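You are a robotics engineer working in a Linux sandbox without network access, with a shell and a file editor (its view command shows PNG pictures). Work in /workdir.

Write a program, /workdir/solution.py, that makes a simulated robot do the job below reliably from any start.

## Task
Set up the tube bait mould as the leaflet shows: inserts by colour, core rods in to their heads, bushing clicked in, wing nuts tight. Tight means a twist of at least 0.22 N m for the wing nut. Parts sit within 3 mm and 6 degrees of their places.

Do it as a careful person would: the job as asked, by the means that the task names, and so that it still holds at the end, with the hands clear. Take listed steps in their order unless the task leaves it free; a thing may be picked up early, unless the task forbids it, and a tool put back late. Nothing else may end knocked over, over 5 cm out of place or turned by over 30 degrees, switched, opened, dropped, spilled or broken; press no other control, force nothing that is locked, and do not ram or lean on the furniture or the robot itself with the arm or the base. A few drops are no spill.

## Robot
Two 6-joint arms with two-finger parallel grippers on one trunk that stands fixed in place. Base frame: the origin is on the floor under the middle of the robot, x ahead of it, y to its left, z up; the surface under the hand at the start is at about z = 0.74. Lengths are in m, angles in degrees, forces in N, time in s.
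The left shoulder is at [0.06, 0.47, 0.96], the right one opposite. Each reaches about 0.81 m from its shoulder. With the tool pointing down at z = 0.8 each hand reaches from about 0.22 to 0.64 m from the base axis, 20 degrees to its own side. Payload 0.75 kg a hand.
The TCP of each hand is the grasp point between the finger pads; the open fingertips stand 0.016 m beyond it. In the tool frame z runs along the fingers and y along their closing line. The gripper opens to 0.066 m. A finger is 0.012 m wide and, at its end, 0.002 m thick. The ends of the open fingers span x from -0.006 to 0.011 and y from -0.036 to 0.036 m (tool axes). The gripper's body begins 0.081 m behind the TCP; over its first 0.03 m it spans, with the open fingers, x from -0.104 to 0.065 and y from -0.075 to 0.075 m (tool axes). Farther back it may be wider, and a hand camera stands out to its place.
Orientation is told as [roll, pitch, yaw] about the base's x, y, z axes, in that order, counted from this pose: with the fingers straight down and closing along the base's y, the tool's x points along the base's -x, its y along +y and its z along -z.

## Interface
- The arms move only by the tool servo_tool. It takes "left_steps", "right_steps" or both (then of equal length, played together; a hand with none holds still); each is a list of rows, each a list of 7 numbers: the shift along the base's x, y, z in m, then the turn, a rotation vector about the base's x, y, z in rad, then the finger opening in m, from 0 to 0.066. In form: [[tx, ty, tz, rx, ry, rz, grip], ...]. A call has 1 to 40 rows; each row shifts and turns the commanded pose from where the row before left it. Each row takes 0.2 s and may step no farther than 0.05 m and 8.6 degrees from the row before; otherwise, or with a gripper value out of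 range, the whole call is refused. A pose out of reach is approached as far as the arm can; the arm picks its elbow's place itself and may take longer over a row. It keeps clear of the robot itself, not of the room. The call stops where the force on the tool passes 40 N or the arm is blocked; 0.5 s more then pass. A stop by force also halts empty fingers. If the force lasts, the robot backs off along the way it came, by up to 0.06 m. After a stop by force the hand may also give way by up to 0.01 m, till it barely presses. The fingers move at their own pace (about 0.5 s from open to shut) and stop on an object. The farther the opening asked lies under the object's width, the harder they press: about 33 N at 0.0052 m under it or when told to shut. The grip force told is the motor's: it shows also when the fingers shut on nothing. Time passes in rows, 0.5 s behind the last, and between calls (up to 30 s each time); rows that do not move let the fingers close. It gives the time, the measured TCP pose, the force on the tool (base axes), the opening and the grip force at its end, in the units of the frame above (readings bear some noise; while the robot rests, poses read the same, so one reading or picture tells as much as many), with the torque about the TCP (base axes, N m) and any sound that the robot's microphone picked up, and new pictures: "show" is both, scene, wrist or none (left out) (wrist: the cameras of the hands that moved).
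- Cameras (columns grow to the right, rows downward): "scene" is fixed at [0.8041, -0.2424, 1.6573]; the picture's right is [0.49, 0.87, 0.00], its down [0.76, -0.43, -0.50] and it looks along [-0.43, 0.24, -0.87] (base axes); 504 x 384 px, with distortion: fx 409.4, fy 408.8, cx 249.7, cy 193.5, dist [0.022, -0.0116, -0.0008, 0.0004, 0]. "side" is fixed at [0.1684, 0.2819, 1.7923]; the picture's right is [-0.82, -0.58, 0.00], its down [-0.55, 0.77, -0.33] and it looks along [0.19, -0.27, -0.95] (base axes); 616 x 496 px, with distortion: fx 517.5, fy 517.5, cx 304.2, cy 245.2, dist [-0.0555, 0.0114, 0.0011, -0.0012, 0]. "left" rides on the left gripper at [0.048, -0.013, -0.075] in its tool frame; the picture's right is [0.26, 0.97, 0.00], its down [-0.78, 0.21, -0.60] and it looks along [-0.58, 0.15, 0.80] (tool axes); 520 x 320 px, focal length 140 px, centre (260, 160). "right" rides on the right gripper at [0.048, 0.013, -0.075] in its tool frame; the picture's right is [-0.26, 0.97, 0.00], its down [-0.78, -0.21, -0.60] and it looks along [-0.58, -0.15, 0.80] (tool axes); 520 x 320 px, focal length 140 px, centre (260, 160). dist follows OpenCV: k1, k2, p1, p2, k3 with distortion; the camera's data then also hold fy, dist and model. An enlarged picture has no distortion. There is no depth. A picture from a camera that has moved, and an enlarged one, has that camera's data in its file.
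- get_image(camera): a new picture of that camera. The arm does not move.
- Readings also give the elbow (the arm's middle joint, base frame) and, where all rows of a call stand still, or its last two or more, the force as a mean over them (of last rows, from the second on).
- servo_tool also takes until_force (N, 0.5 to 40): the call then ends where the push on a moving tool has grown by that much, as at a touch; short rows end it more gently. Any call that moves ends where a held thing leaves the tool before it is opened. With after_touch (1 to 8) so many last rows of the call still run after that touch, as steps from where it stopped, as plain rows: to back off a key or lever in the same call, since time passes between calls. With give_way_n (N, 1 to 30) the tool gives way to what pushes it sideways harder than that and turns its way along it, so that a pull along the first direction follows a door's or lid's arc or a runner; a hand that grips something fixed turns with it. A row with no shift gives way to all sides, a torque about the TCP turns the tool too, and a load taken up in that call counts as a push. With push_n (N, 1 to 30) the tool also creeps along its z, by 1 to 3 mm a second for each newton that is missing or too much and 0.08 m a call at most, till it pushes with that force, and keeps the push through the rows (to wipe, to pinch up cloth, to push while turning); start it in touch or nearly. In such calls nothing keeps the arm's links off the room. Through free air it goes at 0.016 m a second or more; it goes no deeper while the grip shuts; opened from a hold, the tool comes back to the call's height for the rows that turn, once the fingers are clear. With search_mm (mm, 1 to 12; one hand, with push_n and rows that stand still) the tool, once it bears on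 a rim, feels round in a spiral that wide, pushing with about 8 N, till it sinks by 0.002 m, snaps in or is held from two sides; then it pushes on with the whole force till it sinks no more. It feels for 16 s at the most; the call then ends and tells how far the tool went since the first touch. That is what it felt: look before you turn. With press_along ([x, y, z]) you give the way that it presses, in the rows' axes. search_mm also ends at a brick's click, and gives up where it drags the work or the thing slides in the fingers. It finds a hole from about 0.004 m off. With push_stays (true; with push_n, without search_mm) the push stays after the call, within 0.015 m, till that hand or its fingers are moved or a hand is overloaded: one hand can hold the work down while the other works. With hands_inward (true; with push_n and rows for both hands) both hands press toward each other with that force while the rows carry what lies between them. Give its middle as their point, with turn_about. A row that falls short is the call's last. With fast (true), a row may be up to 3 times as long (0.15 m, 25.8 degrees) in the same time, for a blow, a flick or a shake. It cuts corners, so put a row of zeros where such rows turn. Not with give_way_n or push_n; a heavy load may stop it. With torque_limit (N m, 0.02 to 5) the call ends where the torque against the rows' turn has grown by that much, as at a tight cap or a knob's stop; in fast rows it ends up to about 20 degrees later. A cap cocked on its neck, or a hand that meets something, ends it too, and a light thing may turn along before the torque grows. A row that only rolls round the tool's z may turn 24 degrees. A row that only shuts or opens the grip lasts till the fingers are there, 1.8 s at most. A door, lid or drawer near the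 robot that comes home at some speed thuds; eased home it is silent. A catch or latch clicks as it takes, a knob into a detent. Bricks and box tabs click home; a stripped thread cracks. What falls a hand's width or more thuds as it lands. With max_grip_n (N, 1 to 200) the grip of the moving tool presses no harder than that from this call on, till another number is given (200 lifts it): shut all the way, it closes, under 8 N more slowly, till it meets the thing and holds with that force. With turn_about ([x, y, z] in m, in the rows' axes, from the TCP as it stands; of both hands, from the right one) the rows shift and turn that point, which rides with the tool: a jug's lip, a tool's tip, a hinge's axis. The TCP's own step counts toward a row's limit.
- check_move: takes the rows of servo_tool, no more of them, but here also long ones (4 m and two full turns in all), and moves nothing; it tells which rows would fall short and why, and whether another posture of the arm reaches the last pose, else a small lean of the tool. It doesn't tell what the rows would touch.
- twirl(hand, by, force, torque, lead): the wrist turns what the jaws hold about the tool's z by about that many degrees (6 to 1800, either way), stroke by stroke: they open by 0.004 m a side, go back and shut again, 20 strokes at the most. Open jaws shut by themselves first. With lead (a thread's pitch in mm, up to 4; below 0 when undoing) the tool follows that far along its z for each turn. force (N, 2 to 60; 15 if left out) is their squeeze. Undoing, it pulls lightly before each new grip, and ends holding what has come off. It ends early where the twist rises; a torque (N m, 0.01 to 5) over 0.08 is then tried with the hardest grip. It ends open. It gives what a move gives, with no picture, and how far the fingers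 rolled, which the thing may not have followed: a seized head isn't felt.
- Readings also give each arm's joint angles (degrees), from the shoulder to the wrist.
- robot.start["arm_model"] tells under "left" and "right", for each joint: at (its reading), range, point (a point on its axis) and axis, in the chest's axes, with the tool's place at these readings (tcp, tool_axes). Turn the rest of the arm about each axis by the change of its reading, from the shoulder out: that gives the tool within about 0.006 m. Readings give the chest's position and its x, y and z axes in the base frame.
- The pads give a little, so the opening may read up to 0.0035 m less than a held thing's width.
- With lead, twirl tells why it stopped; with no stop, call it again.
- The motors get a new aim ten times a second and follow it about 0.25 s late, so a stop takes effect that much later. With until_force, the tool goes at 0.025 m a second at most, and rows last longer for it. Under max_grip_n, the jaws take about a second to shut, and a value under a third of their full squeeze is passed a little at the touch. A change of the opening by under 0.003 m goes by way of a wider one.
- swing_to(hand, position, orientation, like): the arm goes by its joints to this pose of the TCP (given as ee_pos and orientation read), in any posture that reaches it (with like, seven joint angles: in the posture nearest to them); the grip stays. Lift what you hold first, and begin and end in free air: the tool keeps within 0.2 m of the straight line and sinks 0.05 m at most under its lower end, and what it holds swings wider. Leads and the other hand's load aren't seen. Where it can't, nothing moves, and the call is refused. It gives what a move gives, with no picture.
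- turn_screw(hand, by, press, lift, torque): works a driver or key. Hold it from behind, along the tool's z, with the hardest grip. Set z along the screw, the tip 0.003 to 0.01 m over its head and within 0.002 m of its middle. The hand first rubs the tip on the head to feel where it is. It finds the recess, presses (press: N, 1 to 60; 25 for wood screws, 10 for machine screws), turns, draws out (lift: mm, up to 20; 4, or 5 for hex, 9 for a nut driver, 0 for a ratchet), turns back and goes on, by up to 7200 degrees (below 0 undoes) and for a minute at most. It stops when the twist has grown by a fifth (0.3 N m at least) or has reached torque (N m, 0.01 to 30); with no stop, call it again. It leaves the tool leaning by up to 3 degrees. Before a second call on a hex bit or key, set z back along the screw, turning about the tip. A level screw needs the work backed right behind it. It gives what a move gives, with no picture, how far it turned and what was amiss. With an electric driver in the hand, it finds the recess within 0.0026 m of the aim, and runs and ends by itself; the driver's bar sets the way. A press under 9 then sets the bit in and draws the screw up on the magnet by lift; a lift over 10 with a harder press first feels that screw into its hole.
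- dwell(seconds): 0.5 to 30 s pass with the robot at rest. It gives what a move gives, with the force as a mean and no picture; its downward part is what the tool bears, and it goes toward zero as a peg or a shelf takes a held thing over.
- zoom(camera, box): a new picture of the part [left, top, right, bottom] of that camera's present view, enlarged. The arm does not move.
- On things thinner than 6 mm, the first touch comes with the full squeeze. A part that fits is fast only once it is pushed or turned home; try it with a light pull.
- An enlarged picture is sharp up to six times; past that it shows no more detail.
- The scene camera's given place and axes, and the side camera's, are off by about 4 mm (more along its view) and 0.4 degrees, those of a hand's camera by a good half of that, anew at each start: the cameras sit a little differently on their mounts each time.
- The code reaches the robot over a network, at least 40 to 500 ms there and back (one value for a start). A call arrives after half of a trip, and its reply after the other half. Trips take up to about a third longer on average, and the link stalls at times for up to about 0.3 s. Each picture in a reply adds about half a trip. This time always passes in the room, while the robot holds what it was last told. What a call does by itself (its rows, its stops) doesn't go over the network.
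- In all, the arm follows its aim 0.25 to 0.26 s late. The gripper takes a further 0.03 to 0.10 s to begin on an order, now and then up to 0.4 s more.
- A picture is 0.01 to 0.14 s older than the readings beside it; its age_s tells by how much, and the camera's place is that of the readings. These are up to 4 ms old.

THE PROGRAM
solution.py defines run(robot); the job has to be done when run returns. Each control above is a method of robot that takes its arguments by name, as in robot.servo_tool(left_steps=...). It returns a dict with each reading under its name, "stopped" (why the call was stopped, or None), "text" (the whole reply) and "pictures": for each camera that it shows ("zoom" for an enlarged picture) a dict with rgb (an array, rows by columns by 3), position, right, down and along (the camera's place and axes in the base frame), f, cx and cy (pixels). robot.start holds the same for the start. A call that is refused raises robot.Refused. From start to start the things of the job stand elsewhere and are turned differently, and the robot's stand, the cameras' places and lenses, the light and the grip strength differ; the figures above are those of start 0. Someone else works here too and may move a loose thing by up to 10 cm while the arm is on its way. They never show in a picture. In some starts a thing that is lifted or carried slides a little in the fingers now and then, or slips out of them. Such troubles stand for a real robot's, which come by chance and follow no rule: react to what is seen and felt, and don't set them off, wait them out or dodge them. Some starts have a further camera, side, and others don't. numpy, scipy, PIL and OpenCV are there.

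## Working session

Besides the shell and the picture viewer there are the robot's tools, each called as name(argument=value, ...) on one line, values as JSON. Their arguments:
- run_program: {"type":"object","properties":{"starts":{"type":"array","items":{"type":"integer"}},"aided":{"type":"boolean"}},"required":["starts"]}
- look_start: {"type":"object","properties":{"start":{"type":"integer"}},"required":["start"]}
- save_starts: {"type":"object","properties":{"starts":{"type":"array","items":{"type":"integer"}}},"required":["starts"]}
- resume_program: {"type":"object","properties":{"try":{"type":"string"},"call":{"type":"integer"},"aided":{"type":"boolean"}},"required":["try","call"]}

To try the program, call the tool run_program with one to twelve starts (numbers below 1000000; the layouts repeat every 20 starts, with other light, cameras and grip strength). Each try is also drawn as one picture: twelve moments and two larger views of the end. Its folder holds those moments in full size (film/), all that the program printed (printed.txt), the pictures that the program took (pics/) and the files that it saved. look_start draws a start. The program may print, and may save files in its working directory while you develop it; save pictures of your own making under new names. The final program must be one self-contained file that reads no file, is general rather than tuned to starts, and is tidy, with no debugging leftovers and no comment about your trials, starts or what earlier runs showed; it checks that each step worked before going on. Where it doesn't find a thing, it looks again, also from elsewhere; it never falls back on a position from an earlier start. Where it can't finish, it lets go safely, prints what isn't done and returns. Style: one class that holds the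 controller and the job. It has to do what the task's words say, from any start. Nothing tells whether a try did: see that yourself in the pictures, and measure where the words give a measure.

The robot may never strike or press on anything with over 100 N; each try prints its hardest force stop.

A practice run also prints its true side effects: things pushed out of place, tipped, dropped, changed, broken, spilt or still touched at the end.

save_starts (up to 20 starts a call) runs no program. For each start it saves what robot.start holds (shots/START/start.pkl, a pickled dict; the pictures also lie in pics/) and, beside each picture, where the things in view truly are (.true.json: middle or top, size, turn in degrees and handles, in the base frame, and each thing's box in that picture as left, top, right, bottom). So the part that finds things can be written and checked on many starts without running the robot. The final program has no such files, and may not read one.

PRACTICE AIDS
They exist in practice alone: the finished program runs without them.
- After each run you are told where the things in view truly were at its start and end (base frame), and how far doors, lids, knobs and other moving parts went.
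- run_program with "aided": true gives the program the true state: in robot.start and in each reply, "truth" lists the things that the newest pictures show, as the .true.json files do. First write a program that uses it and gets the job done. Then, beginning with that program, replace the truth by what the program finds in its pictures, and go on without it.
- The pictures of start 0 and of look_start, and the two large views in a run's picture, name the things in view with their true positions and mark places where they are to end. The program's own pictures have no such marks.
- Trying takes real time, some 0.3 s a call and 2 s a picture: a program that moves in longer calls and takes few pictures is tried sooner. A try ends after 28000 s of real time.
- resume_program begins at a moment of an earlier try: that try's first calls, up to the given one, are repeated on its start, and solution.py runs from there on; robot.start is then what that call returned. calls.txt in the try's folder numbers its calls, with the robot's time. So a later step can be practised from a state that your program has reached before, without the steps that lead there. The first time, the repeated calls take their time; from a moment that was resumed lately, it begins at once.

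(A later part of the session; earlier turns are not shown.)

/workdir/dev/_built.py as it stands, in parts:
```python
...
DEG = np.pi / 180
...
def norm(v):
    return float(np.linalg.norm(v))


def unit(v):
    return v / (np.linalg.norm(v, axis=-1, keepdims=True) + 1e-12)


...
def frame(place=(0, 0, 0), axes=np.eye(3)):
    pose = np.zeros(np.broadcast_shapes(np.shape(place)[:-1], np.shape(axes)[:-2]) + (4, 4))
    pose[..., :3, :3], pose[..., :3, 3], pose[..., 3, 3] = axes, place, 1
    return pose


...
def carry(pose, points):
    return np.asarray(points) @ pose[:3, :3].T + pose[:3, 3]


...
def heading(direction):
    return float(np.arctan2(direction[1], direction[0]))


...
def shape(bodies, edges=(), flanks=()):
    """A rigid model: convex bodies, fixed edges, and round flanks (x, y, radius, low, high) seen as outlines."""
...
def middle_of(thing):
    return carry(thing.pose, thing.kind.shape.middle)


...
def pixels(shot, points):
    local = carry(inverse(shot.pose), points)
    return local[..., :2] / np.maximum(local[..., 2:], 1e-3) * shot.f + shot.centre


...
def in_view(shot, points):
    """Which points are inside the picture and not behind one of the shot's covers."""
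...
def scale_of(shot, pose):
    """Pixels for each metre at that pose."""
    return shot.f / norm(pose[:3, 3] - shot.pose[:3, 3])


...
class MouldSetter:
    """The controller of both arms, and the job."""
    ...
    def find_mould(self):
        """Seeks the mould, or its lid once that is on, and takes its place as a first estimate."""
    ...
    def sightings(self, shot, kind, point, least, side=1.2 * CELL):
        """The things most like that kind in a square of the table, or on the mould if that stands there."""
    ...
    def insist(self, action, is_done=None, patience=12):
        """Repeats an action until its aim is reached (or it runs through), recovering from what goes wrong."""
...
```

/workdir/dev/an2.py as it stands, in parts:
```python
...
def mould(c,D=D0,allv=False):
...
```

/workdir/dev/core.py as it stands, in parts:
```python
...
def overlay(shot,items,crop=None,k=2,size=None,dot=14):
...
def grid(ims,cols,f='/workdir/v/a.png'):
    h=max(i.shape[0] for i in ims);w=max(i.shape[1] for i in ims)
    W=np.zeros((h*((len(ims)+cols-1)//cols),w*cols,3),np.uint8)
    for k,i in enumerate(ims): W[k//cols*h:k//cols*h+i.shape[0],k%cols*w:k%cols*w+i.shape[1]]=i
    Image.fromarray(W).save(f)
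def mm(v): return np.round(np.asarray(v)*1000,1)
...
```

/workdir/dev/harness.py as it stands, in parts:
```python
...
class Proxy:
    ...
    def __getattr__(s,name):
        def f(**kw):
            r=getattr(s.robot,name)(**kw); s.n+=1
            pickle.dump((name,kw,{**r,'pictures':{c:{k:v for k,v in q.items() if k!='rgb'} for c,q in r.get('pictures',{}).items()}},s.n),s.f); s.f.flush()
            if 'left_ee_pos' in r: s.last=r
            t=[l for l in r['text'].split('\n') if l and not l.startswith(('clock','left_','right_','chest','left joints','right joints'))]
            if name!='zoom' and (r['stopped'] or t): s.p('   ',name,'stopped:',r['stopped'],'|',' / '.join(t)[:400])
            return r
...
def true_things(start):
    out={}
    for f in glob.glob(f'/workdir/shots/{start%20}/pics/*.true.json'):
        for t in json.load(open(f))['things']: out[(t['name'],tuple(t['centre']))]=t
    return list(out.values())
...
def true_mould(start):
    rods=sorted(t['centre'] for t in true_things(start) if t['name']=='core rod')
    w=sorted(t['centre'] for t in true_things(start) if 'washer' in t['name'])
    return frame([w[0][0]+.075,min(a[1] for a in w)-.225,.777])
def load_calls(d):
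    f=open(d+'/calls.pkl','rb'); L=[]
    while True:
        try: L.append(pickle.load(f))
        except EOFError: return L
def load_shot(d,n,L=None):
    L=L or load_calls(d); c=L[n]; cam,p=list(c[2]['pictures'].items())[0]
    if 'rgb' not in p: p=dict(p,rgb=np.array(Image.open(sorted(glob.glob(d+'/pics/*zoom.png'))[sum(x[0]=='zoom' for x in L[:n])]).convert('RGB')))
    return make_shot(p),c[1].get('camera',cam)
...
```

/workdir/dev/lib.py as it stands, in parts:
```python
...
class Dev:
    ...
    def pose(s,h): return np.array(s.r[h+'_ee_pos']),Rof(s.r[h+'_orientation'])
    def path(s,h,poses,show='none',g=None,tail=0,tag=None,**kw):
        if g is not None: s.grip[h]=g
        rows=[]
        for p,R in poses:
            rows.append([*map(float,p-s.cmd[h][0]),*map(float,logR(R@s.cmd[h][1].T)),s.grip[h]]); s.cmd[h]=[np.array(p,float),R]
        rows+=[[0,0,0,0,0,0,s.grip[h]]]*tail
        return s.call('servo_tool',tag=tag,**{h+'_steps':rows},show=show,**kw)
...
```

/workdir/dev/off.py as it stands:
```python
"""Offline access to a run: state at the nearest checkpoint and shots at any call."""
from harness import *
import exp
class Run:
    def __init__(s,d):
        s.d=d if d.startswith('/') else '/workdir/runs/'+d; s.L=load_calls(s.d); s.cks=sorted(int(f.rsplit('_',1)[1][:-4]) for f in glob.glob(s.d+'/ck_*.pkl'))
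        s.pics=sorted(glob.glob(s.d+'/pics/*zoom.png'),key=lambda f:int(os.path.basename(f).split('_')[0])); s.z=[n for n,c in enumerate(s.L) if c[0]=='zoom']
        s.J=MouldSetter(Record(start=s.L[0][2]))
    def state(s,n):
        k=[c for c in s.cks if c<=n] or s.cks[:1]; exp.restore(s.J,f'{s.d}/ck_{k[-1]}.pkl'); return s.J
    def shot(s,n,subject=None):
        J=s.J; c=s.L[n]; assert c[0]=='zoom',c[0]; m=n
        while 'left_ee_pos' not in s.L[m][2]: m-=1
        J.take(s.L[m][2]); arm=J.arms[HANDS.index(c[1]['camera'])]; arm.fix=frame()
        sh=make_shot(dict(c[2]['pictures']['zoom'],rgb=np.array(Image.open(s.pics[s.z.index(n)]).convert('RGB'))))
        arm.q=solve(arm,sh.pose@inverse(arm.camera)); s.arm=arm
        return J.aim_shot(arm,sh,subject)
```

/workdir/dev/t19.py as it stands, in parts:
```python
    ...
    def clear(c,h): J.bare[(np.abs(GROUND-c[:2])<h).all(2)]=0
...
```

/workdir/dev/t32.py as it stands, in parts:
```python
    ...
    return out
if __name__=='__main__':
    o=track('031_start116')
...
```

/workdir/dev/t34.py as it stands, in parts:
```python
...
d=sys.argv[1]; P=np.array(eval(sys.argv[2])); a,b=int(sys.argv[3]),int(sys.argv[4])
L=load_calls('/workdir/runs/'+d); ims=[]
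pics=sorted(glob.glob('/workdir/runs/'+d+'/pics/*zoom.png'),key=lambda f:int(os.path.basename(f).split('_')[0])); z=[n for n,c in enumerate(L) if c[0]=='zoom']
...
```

View /workdir/v/a.png

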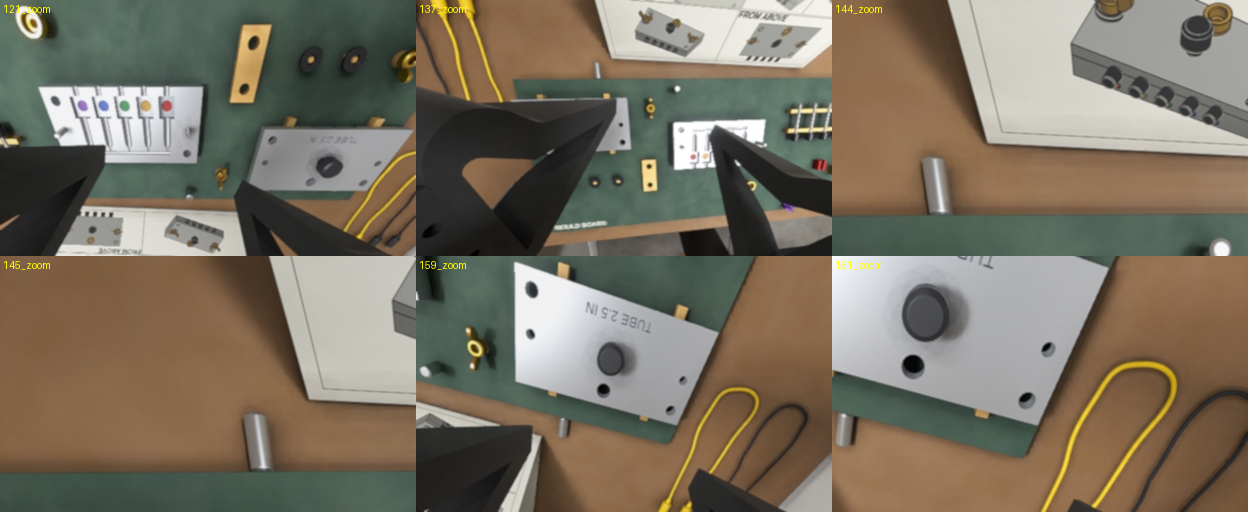

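```bash
cd /workdir/dev && cat > t35.py <<'E'
"""Replays the survey of a run offline: gives tiles with their cells."""
from harness import *
import sys
class Replay:
    def __init__(s,d):
        s.d='/workdir/runs/'+d; s.L=load_calls(s.d); s.start=s.L[0][2]; s.n=0; s.Refused=RuntimeError
        s.pics=sorted(glob.glob(s.d+'/pics/*zoom.png'),key=lambda f:int(os.path.basename(f).split('_')[0])); s.z=[n for n,c in enumerate(s.L) if c[0]=='zoom']
    def __getattr__(s,name):
        def f(**kw):
            s.n+=1; c=s.L[s.n]; assert c[0]==name,(s.n,c[0],name); r=dict(c[2])
            if name=='zoom':
                assert np.abs(np.array(kw['box'])-c[1]['box']).max()<3,(s.n,kw,c[1])
                r['pictures']={'zoom':dict(r['pictures']['zoom'],rgb=np.array(Image.open(s.pics[s.z.index(s.n)]).convert('RGB')))}
            return r
        return f
def tiles(d):
    R=Replay(d); J=MouldSetter(R); out=[]
    import core; core.print=lambda *a:None
    J.insist(J.get_bearings,patience=4)
    f=J.note_ground
    def ng(arm,shot,cell):
        f(arm,shot,cell); out.append(Record(n=R.n,arm=arm.name,cell=cell,rgb=shot.rgb,f=shot.f,centre=shot.centre,pose=shot.pose,covers=shot.covers[:2],mat_tint=arm.mat_tint))
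    J.note_ground=ng; s=J.sightings
    J.sightings=lambda shot,kind,*a:s(shot,kind,*a) if kind.large else []
    class Stop(Exception): pass
    def stop(*a): raise Stop
    J.find=stop
    try: J.insist(J.take_stock)
    except Stop: pass
    for m in out:
        for c in m.covers: c[0].templates.clear()
    pickle.dump(dict(tiles=out,mould=J.mould.pose,mat=J.mat,bare=J.bare,mat_level=J.mat_level),open(f'/workdir/dev/tiles_{d}.pkl','wb')); print(d,len(out),R.n)
if __name__=='__main__':
    for d in sys.argv[1:]:
        try: tiles(d)
        except AssertionError as e: print(d,'diverged',e)
E
rm -rf ../src_v2; cp -r ../src ../src_v2; (python t35.py 031_start104 031_start101 031_start108 031_start106 & python t35.py 031_start110 031_start113 031_start116 031_start117; wait) 2>&1 | tail -12
```

```text
031_start104 77 148
031_start101 77 152
031_start108 77 154
031_start106 146 265
031_start110 77 151
031_start113 77 243
031_start116 77 155
031_start117 77 199
```

```bash
cd /workdir/dev && cat > t36.py <<'E'
from harness import *
import sys
NAME={'guide pin':'guide pin','skirt insert':'insert','core rod':'core rod','clamp washer':'washer','sprue bushing':'bushing'}
def load(d):
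    D=pickle.load(open(f'tiles_{d}.pkl','rb')); L0=load_calls('/workdir/runs/'+d)[0][2]; J=MouldSetter(Record(start=L0))
    J.mould=Record(kind=J.landmark,pose=D['mould'],local=frame()); J.things=[J.mould]; J.mat_level=D['mat_level']; J.bare=D['bare']
    st=int(d.split('start')[1]); off=(D['mould']-true_mould(st))[:3,3]
    T=[(v,np.array(t['centre'])+off) for t in true_things(st) for k,v in NAME.items() if k in t['name']]
    return J,D,T
def shot_of(m):
    return Record(rgb=m.rgb,image=cv2.GaussianBlur(m.rgb.astype(np.float32),(0,0),.7)+30,f=m.f,centre=m.centre,size=np.array(m.rgb.shape[1::-1]),pose=m.pose,covers=m.covers,maps={})
if __name__=='__main__':
  for d in sys.argv[1:]:
    J,D,T=load(d); out=[]
    for m in D['tiles'][-77:]:
        sh=shot_of(m)
        for name in ('guide pin','washer','core rod'):
            for t in J.sightings(sh,J.kinds[name],m.cell,.45):
                mid=middle_of(t); e=min(norm((mid-p)[:2]) for v,p in T if v==name)
                out.append(dict(name=name,n=m.n,pose=t.pose,score=t.score,err=e,tint=t.tint,mid=mid))
    pickle.dump(out,open(f'cand_{d}.pkl','wb'))
    for name in ('guide pin','washer','core rod'):
        C=sorted([c for c in out if c['name']==name],key=lambda c:-c['score'])
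        print(d,name,len(C),[(next(((k,round(c['score'],2)) for k,c in enumerate(C) if norm((c['mid']-p)[:2])<.016),None)) for v,p in T if v==name])
E
(python t36.py 031_start104 031_start101 031_start108 031_start106 & python t36.py 031_start110 031_start113 031_start116 031_start117; wait) 2>&1 | sort
```

```text
031_start101 core rod 207 [(3, np.float64(0.81)), (1, np.float64(0.83)), (0, np.float64(0.84)), (4, np.float64(0.81)), (2, np.float64(0.82))]
031_start101 guide pin 156 [(0, np.float64(0.75)), (8, np.float64(0.7))]
031_start101 washer 11 [(2, np.float64(0.78)), (0, np.float64(0.84))]
031_start104 core rod 113 [(11, np.float64(0.79)), (6, np.float64(0.81)), (3, np.float64(0.83)), (2, np.float64(0.83)), (0, np.float64(0.83))]
031_start104 guide pin 116 [(0, np.float64(0.75)), (24, np.float64(0.6))]
031_start104 washer 10 [(1, np.float64(0.76)), (0, np.float64(0.77))]
031_start106 core rod 149 [(7, np.float64(0.76)), (18, np.float64(0.6)), (3, np.float64(0.81)), (11, np.float64(0.66)), (0, np.float64(0.85))]
031_start106 guide pin 101 [(1, np.float64(0.75)), (0, np.float64(0.82))]
031_start106 washer 12 [(2, np.float64(0.7)), (0, np.float64(0.8))]
031_start108 core rod 252 [(1, np.float64(0.81)), (0, np.float64(0.81)), (4, np.float64(0.81)), (6, np.float64(0.8)), (3, np.float64(0.81))]
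031_start108 guide pin 178 [(0, np.float64(0.8)), (13, np.float64(0.68))]
031_start108 washer 10 [(2, np.float64(0.8)), (0, np.float64(0.85))]
031_start110 core rod 199 [(8, np.float64(0.83)), (0, np.float64(0.85)), (4, np.float64(0.84)), (1, np.float64(0.84)), (5, np.float64(0.83))]
031_start110 guide pin 130 [(1, np.float64(0.78)), (0, np.float64(0.8))]
031_start110 washer 7 [(0, np.float64(0.77)), (1, np.float64(0.76))]
031_start113 core rod 193 [(6, np.float64(0.81)), (1, np.float64(0.83)), (0, np.float64(0.83)), (2, np.float64(0.82)), (4, np.float64(0.81))]
031_start113 guide pin 157 [(13, np.float64(0.66)), (8, np.float64(0.68))]
031_start113 washer 13 [(1, np.float64(0.77)), (0, np.float64(0.85))]
031_start116 core rod 229 [(4, np.float64(0.81)), (1, np.float64(0.82)), (0, np.float64(0.83)), (7, np.float64(0.81)), (5, np.float64(0.81))]
031_start116 guide pin 159 [(42, np.float64(0.65)), (0, np.float64(0.78))]
031_start116 washer 7 [(1, np.float64(0.85)), (0, np.float64(0.87))]
031_start117 core rod 202 [(7, np.float64(0.82)), (0, np.float64(0.84)), (6, np.float64(0.83)), (1, np.float64(0.84)), (4, np.float64(0.83))]
031_start117 guide pin 137 [(1, np.float64(0.76)), (0, np.float64(0.79))]
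031_start117 washer 11 [(0, np.float64(0.79)), (1, np.float64(0.79))]
```

```bash
cd /workdir/dev && cat > t37.py <<'E'
from t36 import *
def feats(sh,m,kind,pose):
    model=kind.shape; uv=pixels(sh,carry(pose,model.corners)).astype(np.float32); hull=cv2.convexHull(uv)
    s=scale_of(sh,pose)*MM
    mask=np.zeros(sh.rgb.shape[:2],np.uint8); cv2.fillConvexPoly(mask,np.round(hull).astype(np.int32),1)
    dist=cv2.distanceTransform(1-mask,cv2.DIST_L2,3); ring=(dist>2*s)&(dist<6*s)
    tint=np.log(sh.image)@np.array([[0.82, 0], [-0.41, 0.71], [-0.41, -0.71]])
    out=tint[ring]; ins=tint[mask>0]
    if len(out)<5 or len(ins)<5: return 0,0,0
    med=np.median(out,0); mat=np.linalg.norm(out-m.mat_tint,axis=1)<.1; own=(np.linalg.norm(out-med,axis=1)<.1)&(norm(med)>.15)
    A=(mat|own).mean()
    B=((np.linalg.norm(ins-m.mat_tint,axis=1)>.07)&(np.linalg.norm(ins-med,axis=1)>.07)).mean()
    return A,B,(np.linalg.norm(ins,axis=1)<.2).mean()
res={}
for d in ['031_start%d'%k for k in (101,104,106,108,110,113,116,117)]:
    J,D,T=load(d); C=pickle.load(open(f'cand_{d}.pkl','rb')); M={m.n:m for m in D['tiles']}; S={}
    for c in C:
        if c['name']=='guide pin':
            m=M[c['n']]; S={c['n']:S.get(c['n']) or shot_of(m)}; c['f']=feats(S[c['n']],m,J.kinds[c['name']],c['pose'])
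    P=[c for c in C if c['name']=='guide pin']; res[d]=(P,T,D['mat'])
    print(d,D['tiles'][0].mat_tint.round(2),D['tiles'][-1].mat_tint.round(2),[(round(c['score'],2),*np.round(c['f'],2).tolist()) for c in P if c['err']<.012])
pickle.dump(res,open('pinfeat.pkl','wb'))
E
python t37.py | sed 's/np.float64//g'
```

```text
031_start101 [-0.08  0.08] [-0.07  0.09] [((0.75), 1.0, 0.43, 1.0), ((0.56), 1.0, 0.35, 1.0), ((0.69), 1.0, 0.6, 1.0), ((0.7), 1.0, 0.58, 1.0)]
031_start104 [-0.09  0.07] [-0.11  0.07] [((0.75), 0.71, 0.37, 0.99), ((0.6), 0.98, 0.88, 0.92)]
031_start106 [-0.14  0.03] [-0.14  0.03] [((0.82), 0.95, 0.45, 1.0), ((0.74), 1.0, 0.43, 1.0), ((0.75), 0.53, 0.36, 1.0), ((0.56), 0.56, 0.33, 1.0)]
031_start108 [-0.11  0.07] [-0.12  0.05] [((0.8), 1.0, 0.41, 1.0), ((0.68), 0.66, 0.84, 0.92)]
031_start110 [-0.1   0.06] [-0.1   0.06] [((0.8), 1.0, 0.35, 1.0), ((0.77), 1.0, 0.91, 1.0), ((0.78), 1.0, 0.38, 1.0)]
031_start113 [-0.3  -0.02] [-0.09  0.06] [((0.66), 1.0, 0.46, 0.12), ((0.6), 1.0, 0.59, 0.24), ((0.68), 1.0, 0.86, 0.58)]
031_start116 [-0.05  0.1 ] [-0.08  0.08] [((0.78), 1.0, 0.5, 1.0), ((0.75), 1.0, 0.49, 1.0), ((0.65), 1.0, 0.54, 0.4), ((0.43), 0.98, 0.42, 0.29)]
031_start117 [-0.1   0.06] [-0.14  0.05] [((0.79), 1.0, 0.94, 1.0), ((0.68), 1.0, 0.56, 1.0), ((0.66), 1.0, 0.55, 1.0), ((0.76), 1.0, 0.61, 1.0)]
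```

```bash
cd /workdir/dev && cat > t38.py <<'E'
from t36 import *
import off
res=pickle.load(open('pinfeat.pkl','rb'))
for d,(P,T,mat) in res.items():
    J,D,_=load(d); M={m.n:m for m in D['tiles']}; kind=J.kinds['guide pin']
    # known things: mould, lid, rods, bushing, inserts as point sets
    known=[(v,p) for v,p in T if v in('core rod','insert','bushing')]
    ck=sorted(glob.glob(f'/workdir/runs/{d}/ck_*.pkl'),key=lambda f:int(f.rsplit('_',1)[1][:-4]))
    things=[t for t in pickle.load(open(ck[0],'rb'))['things'] if t.kind.name not in('guide pin','washer')] if ck else [J.mould]
    out=[]
    for c in P:
        m=M[c['n']]; cast=m.mat_tint-(-.1,.06); sh=Record(pose=m.pose,f=m.f,centre=m.centre,size=np.array((520,320)),covers=[(t.kind.shape,t.pose,2*MM) for t in things])
        s=c['score']+.12*(norm(c['tint'])>.2)-.12*(norm(c['tint']-cast)>.2)
        pts=carry(c['pose'],kind.core); way=unit(pts-m.pose[:3,3]); far=pts+way*((.745-pts[:,2])/way[:,2])[:,None]
        sh.size=sh.size+200; sh.centre=sh.centre+100
        free=in_view(sh,far).mean()
        out.append((s,c['f'][0],free,c['mid'][0]<mat[:,0].max()+.04,c))
    def ranks(key,ok):
        C=sorted([o for o in out if ok(o)],key=lambda o:-key(o)); K=[]
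        for o in C:
            if all(norm((o[4]['mid']-k[4]['mid'])[:2])>.02 for k in K): K.append(o)
        return [next((k for k,o in enumerate(K) if norm((o[4]['mid']-p)[:2])<.016),None) for v,p in T if v=='guide pin'],len(K)
    print(d,'plain',ranks(lambda o:o[0],lambda o:1),'x',ranks(lambda o:o[0],lambda o:o[3]),'free',ranks(lambda o:o[0],lambda o:o[3] and o[2]>.5),
          'A',ranks(lambda o:o[0]+.2*o[1],lambda o:o[3]),'A+free',ranks(lambda o:o[0]+.2*o[1],lambda o:o[3] and o[2]>.5),'AB',ranks(lambda o:o[0]+.2*o[1]+.15*min(o[4]['f'][1],.4)/.4,lambda o:o[3] and o[2]>.5))
E
python t38.py
```

```text
031_start101 plain ([0, 7], 67) x ([0, 5], 48) free ([0, 1], 25) A ([0, 1], 48) A+free ([0, 1], 25) AB ([0, 1], 25)
031_start104 plain ([0, 21], 62) x ([0, 16], 50) free ([0, 11], 41) A ([0, 2], 50) A+free ([0, 2], 41) AB ([0, 2], 41)
031_start106 plain ([1, 0], 53) x ([1, 0], 50) free ([1, 0], 26) A ([2, 0], 50) A+free ([2, 0], 26) AB ([2, 0], 26)
031_start108 plain ([0, 10], 79) x ([0, 5], 53) free ([0, 1], 32) A ([0, 2], 54) A+free ([0, 1], 32) AB ([0, 1], 32)
031_start110 plain ([1, 0], 73) x ([1, 0], 48) free ([1, 0], 26) A ([1, 0], 48) A+free ([1, 0], 26) AB ([1, 0], 26)
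031_start113 plain ([1, 0], 79) x ([1, 0], 53) free ([1, 0], 28) A ([1, 0], 54) A+free ([1, 0], 28) AB ([1, 0], 28)
031_start116 plain ([28, 0], 83) x ([13, 0], 53) free ([1, 0], 27) A ([1, 0], 52) A+free ([1, 0], 27) AB ([1, 0], 27)
031_start117 plain ([1, 0], 78) x ([1, 0], 52) free ([1, 0], 30) A ([1, 0], 52) A+free ([1, 0], 30) AB ([1, 0], 30)
```

```bash
cd /workdir && grep -l "not where" runs/*/log.txt runs/*/printed.txt 2>/dev/null | head; grep -h -A3 "not where it was" runs/02[5-9]*/log.txt runs/03*/log.txt | grep -v mould | cut -c1-160 | head -30; cat > dev/t39.py <<'E'
from harness import *
for d in sorted(glob.glob('/workdir/runs/03[01]*')):
    st=int(d.split('start')[1]); ck=sorted(glob.glob(d+'/ck_*.pkl'),key=lambda f:int(f.rsplit('_',1)[1][:-4]))
    if not ck: continue
    D=pickle.load(open(ck[0],'rb')); off=(D['mould'].pose-true_mould(st))[:3,3]; T=[np.array(t['centre']) for t in true_things(st)]
    print(st,[(t.kind.name,mm(middle_of(t)-off).tolist()) for t in D['things'] if t.kind.name not in('mould','wing nut') and min(norm((middle_of(t)-off-p)[:2]) for p in T)>.008])
E
cd dev; python t39.py
```

```text
runs/030_start2/log.txt
runs/030_start7/log.txt
runs/030_start2/printed.txt
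runs/030_start7/printed.txt
[285] PRINT Trying again: the insert is not where it was.
[285] RECOVER
[289] examine insert False 0.80>0.06>0.20 n16 [ 398.2 -335.6  758.7] moved [0. 0. 0.] z [-0.01  0.01  1.  ] tint [0.45 0.51]
[290] overlook right 5 of 14 cpu 107
--
[332] PRINT Trying again: the insert is not where it was.
[332] RECOVER
[336] examine insert False 0.71>0.06>0.13 n18 [ 284.1 -156.5  759.2] moved [0. 0. 0.] z [-0.01 -0.    1.  ] tint [-0.32  0.37]
[337] overlook right 6 of 11 cpu 127
15 []
2 []
3 []
4 []
7 []
8 []
101 [('guide pin', [685.6, -34.5, 741.6])]
106 []
108 []
110 []
113 []
116 [('insert', [389.6, -205.0, 759.0])]
117 []
```

```bash
cd /workdir/dev && cat > t40.py <<'E'
from t35 import *
import core
ims=[]
for d in ('031_start117','031_start113','031_start110'):
    R=Replay(d); J=MouldSetter(R); s=J.sightings; M=true_mould(int(d.split('start')[1]))
    def s2(shot,kind,point,least,*a):
        r=s(shot,kind,point,least,*a)
        if R.n<7:
            print(d,R.n,point.round(2)[:2],[(round(t.score,2),mm(t.pose[:3,3]-M[:3,3]).tolist(),round(heading(t.pose[:3,0])/DEG)) for t in r]) if r else 0
            if not any(shot is i[0] for i in ims): ims.append((shot,overlay(shot,[(kind.shape,M)],k=1,dot=8)))
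        return r
    J.sightings=s2
    try: J.find_mould()
    except Exception as e: print(e)
grid([i[1] for i in ims[:6]],3)
E
python t40.py | sed 's/np.float64//g'
```

```text
031_start117 5 [0.35 0.  ] [((0.44), [-27.5, 61.2, -5.7], -169)]
031_start117 5 [0.35 0.08] [((0.46), [-28.3, 63.4, -27.3], -170)]
031_start117 5 [0.43 0.  ] [((0.54), [-0.4, 8.6, 3.9], -4)]
031_start117 5 [0.43 0.08] [((0.47), [-1.9, 33.6, 5.1], -8)]
031_start117 5 [0.43 0.16] [((0.44), [-9.1, 113.8, -23.9], -4)]
031_start117 5 [0.43 0.24] [((0.6), [43.9, 274.9, -6.0], 2)]
031_start117 5 [ 0.51 -0.08] [((0.41), [55.2, -23.9, 7.1], 96)]
031_start117 5 [0.51 0.08] [((0.39), [45.3, 46.4, -7.8], 91)]
031_start117 5 [0.51 0.16] [((0.42), [48.4, 184.7, 12.5], 179)]
031_start117 5 [0.51 0.24] [((0.58), [43.8, 275.1, -6.6], -178)]
031_start117 5 [ 0.59 -0.08] [((0.38), [134.3, -9.8, 16.1], 87)]
031_start117 5 [0.59 0.24] [((0.43), [196.2, 231.6, -13.7], 90)]
031_start117 6 [0.48 0.27] [((0.48), [43.9, 275.5, -6.5], 2)]
the mould was not found
031_start113 5 [0.35 0.  ] [((0.41), [-20.7, 44.4, -9.2], -164)]
031_start113 5 [0.35 0.08] [((0.46), [-30.7, 54.4, -15.4], -174)]
031_start113 5 [0.43 0.  ] [((0.52), [-3.0, 7.8, -1.4], 3)]
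031_start113 5 [0.43 0.08] [((0.49), [-11.9, 36.3, -3.9], -7)]
031_start113 5 [0.43 0.16] [((0.43), [-6.8, 118.1, -9.1], 0)]
031_start113 5 [0.43 0.24] [((0.56), [37.6, 276.6, -4.3], -178)]
031_start113 5 [0.51 0.08] [((0.39), [38.2, 46.3, -12.0], 90)]
031_start113 5 [0.51 0.16] [((0.43), [38.5, 186.0, 5.5], 177)]
031_start113 5 [0.51 0.24] [((0.55), [37.2, 277.3, -3.0], -178)]
031_start113 5 [0.59 0.24] [((0.46), [200.8, 235.4, -11.3], 117)]
031_start113 6 [0.47 0.28] [((0.48), [37.6, 277.1, -4.5], 2)]
the mould was not found
031_start110 5 [0.43 0.  ] [((0.82), [2.1, -3.3, 4.8], 0)]
031_start110 5 [0.43 0.08] [((0.53), [1.6, 53.4, 6.8], 1)]
031_start110 5 [0.43 0.16] [((0.47), [3.8, 113.3, -5.1], -1)]
031_start110 5 [0.43 0.24] [((0.55), [50.6, 284.5, -1.4], -180)]
031_start110 5 [ 0.51 -0.08] [((0.36), [51.4, -49.8, 10.3], -87)]
031_start110 5 [0.51 0.08] [((0.41), [47.0, 48.0, 8.3], 89)]
031_start110 5 [0.51 0.16] [((0.42), [48.7, 195.4, -5.6], 177)]
031_start110 5 [0.51 0.24] [((0.55), [50.6, 284.8, -1.8], -180)]
031_start110 5 [ 0.59 -0.08] [((0.43), [207.8, -42.2, -4.8], -179)]
031_start110 5 [0.59 0.24] [((0.43), [102.8, 244.4, 11.0], -91)]
031_start110 6 [ 0.44 -0.  ] [((0.8), [2.0, -3.5, 3.5], 0)]
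```

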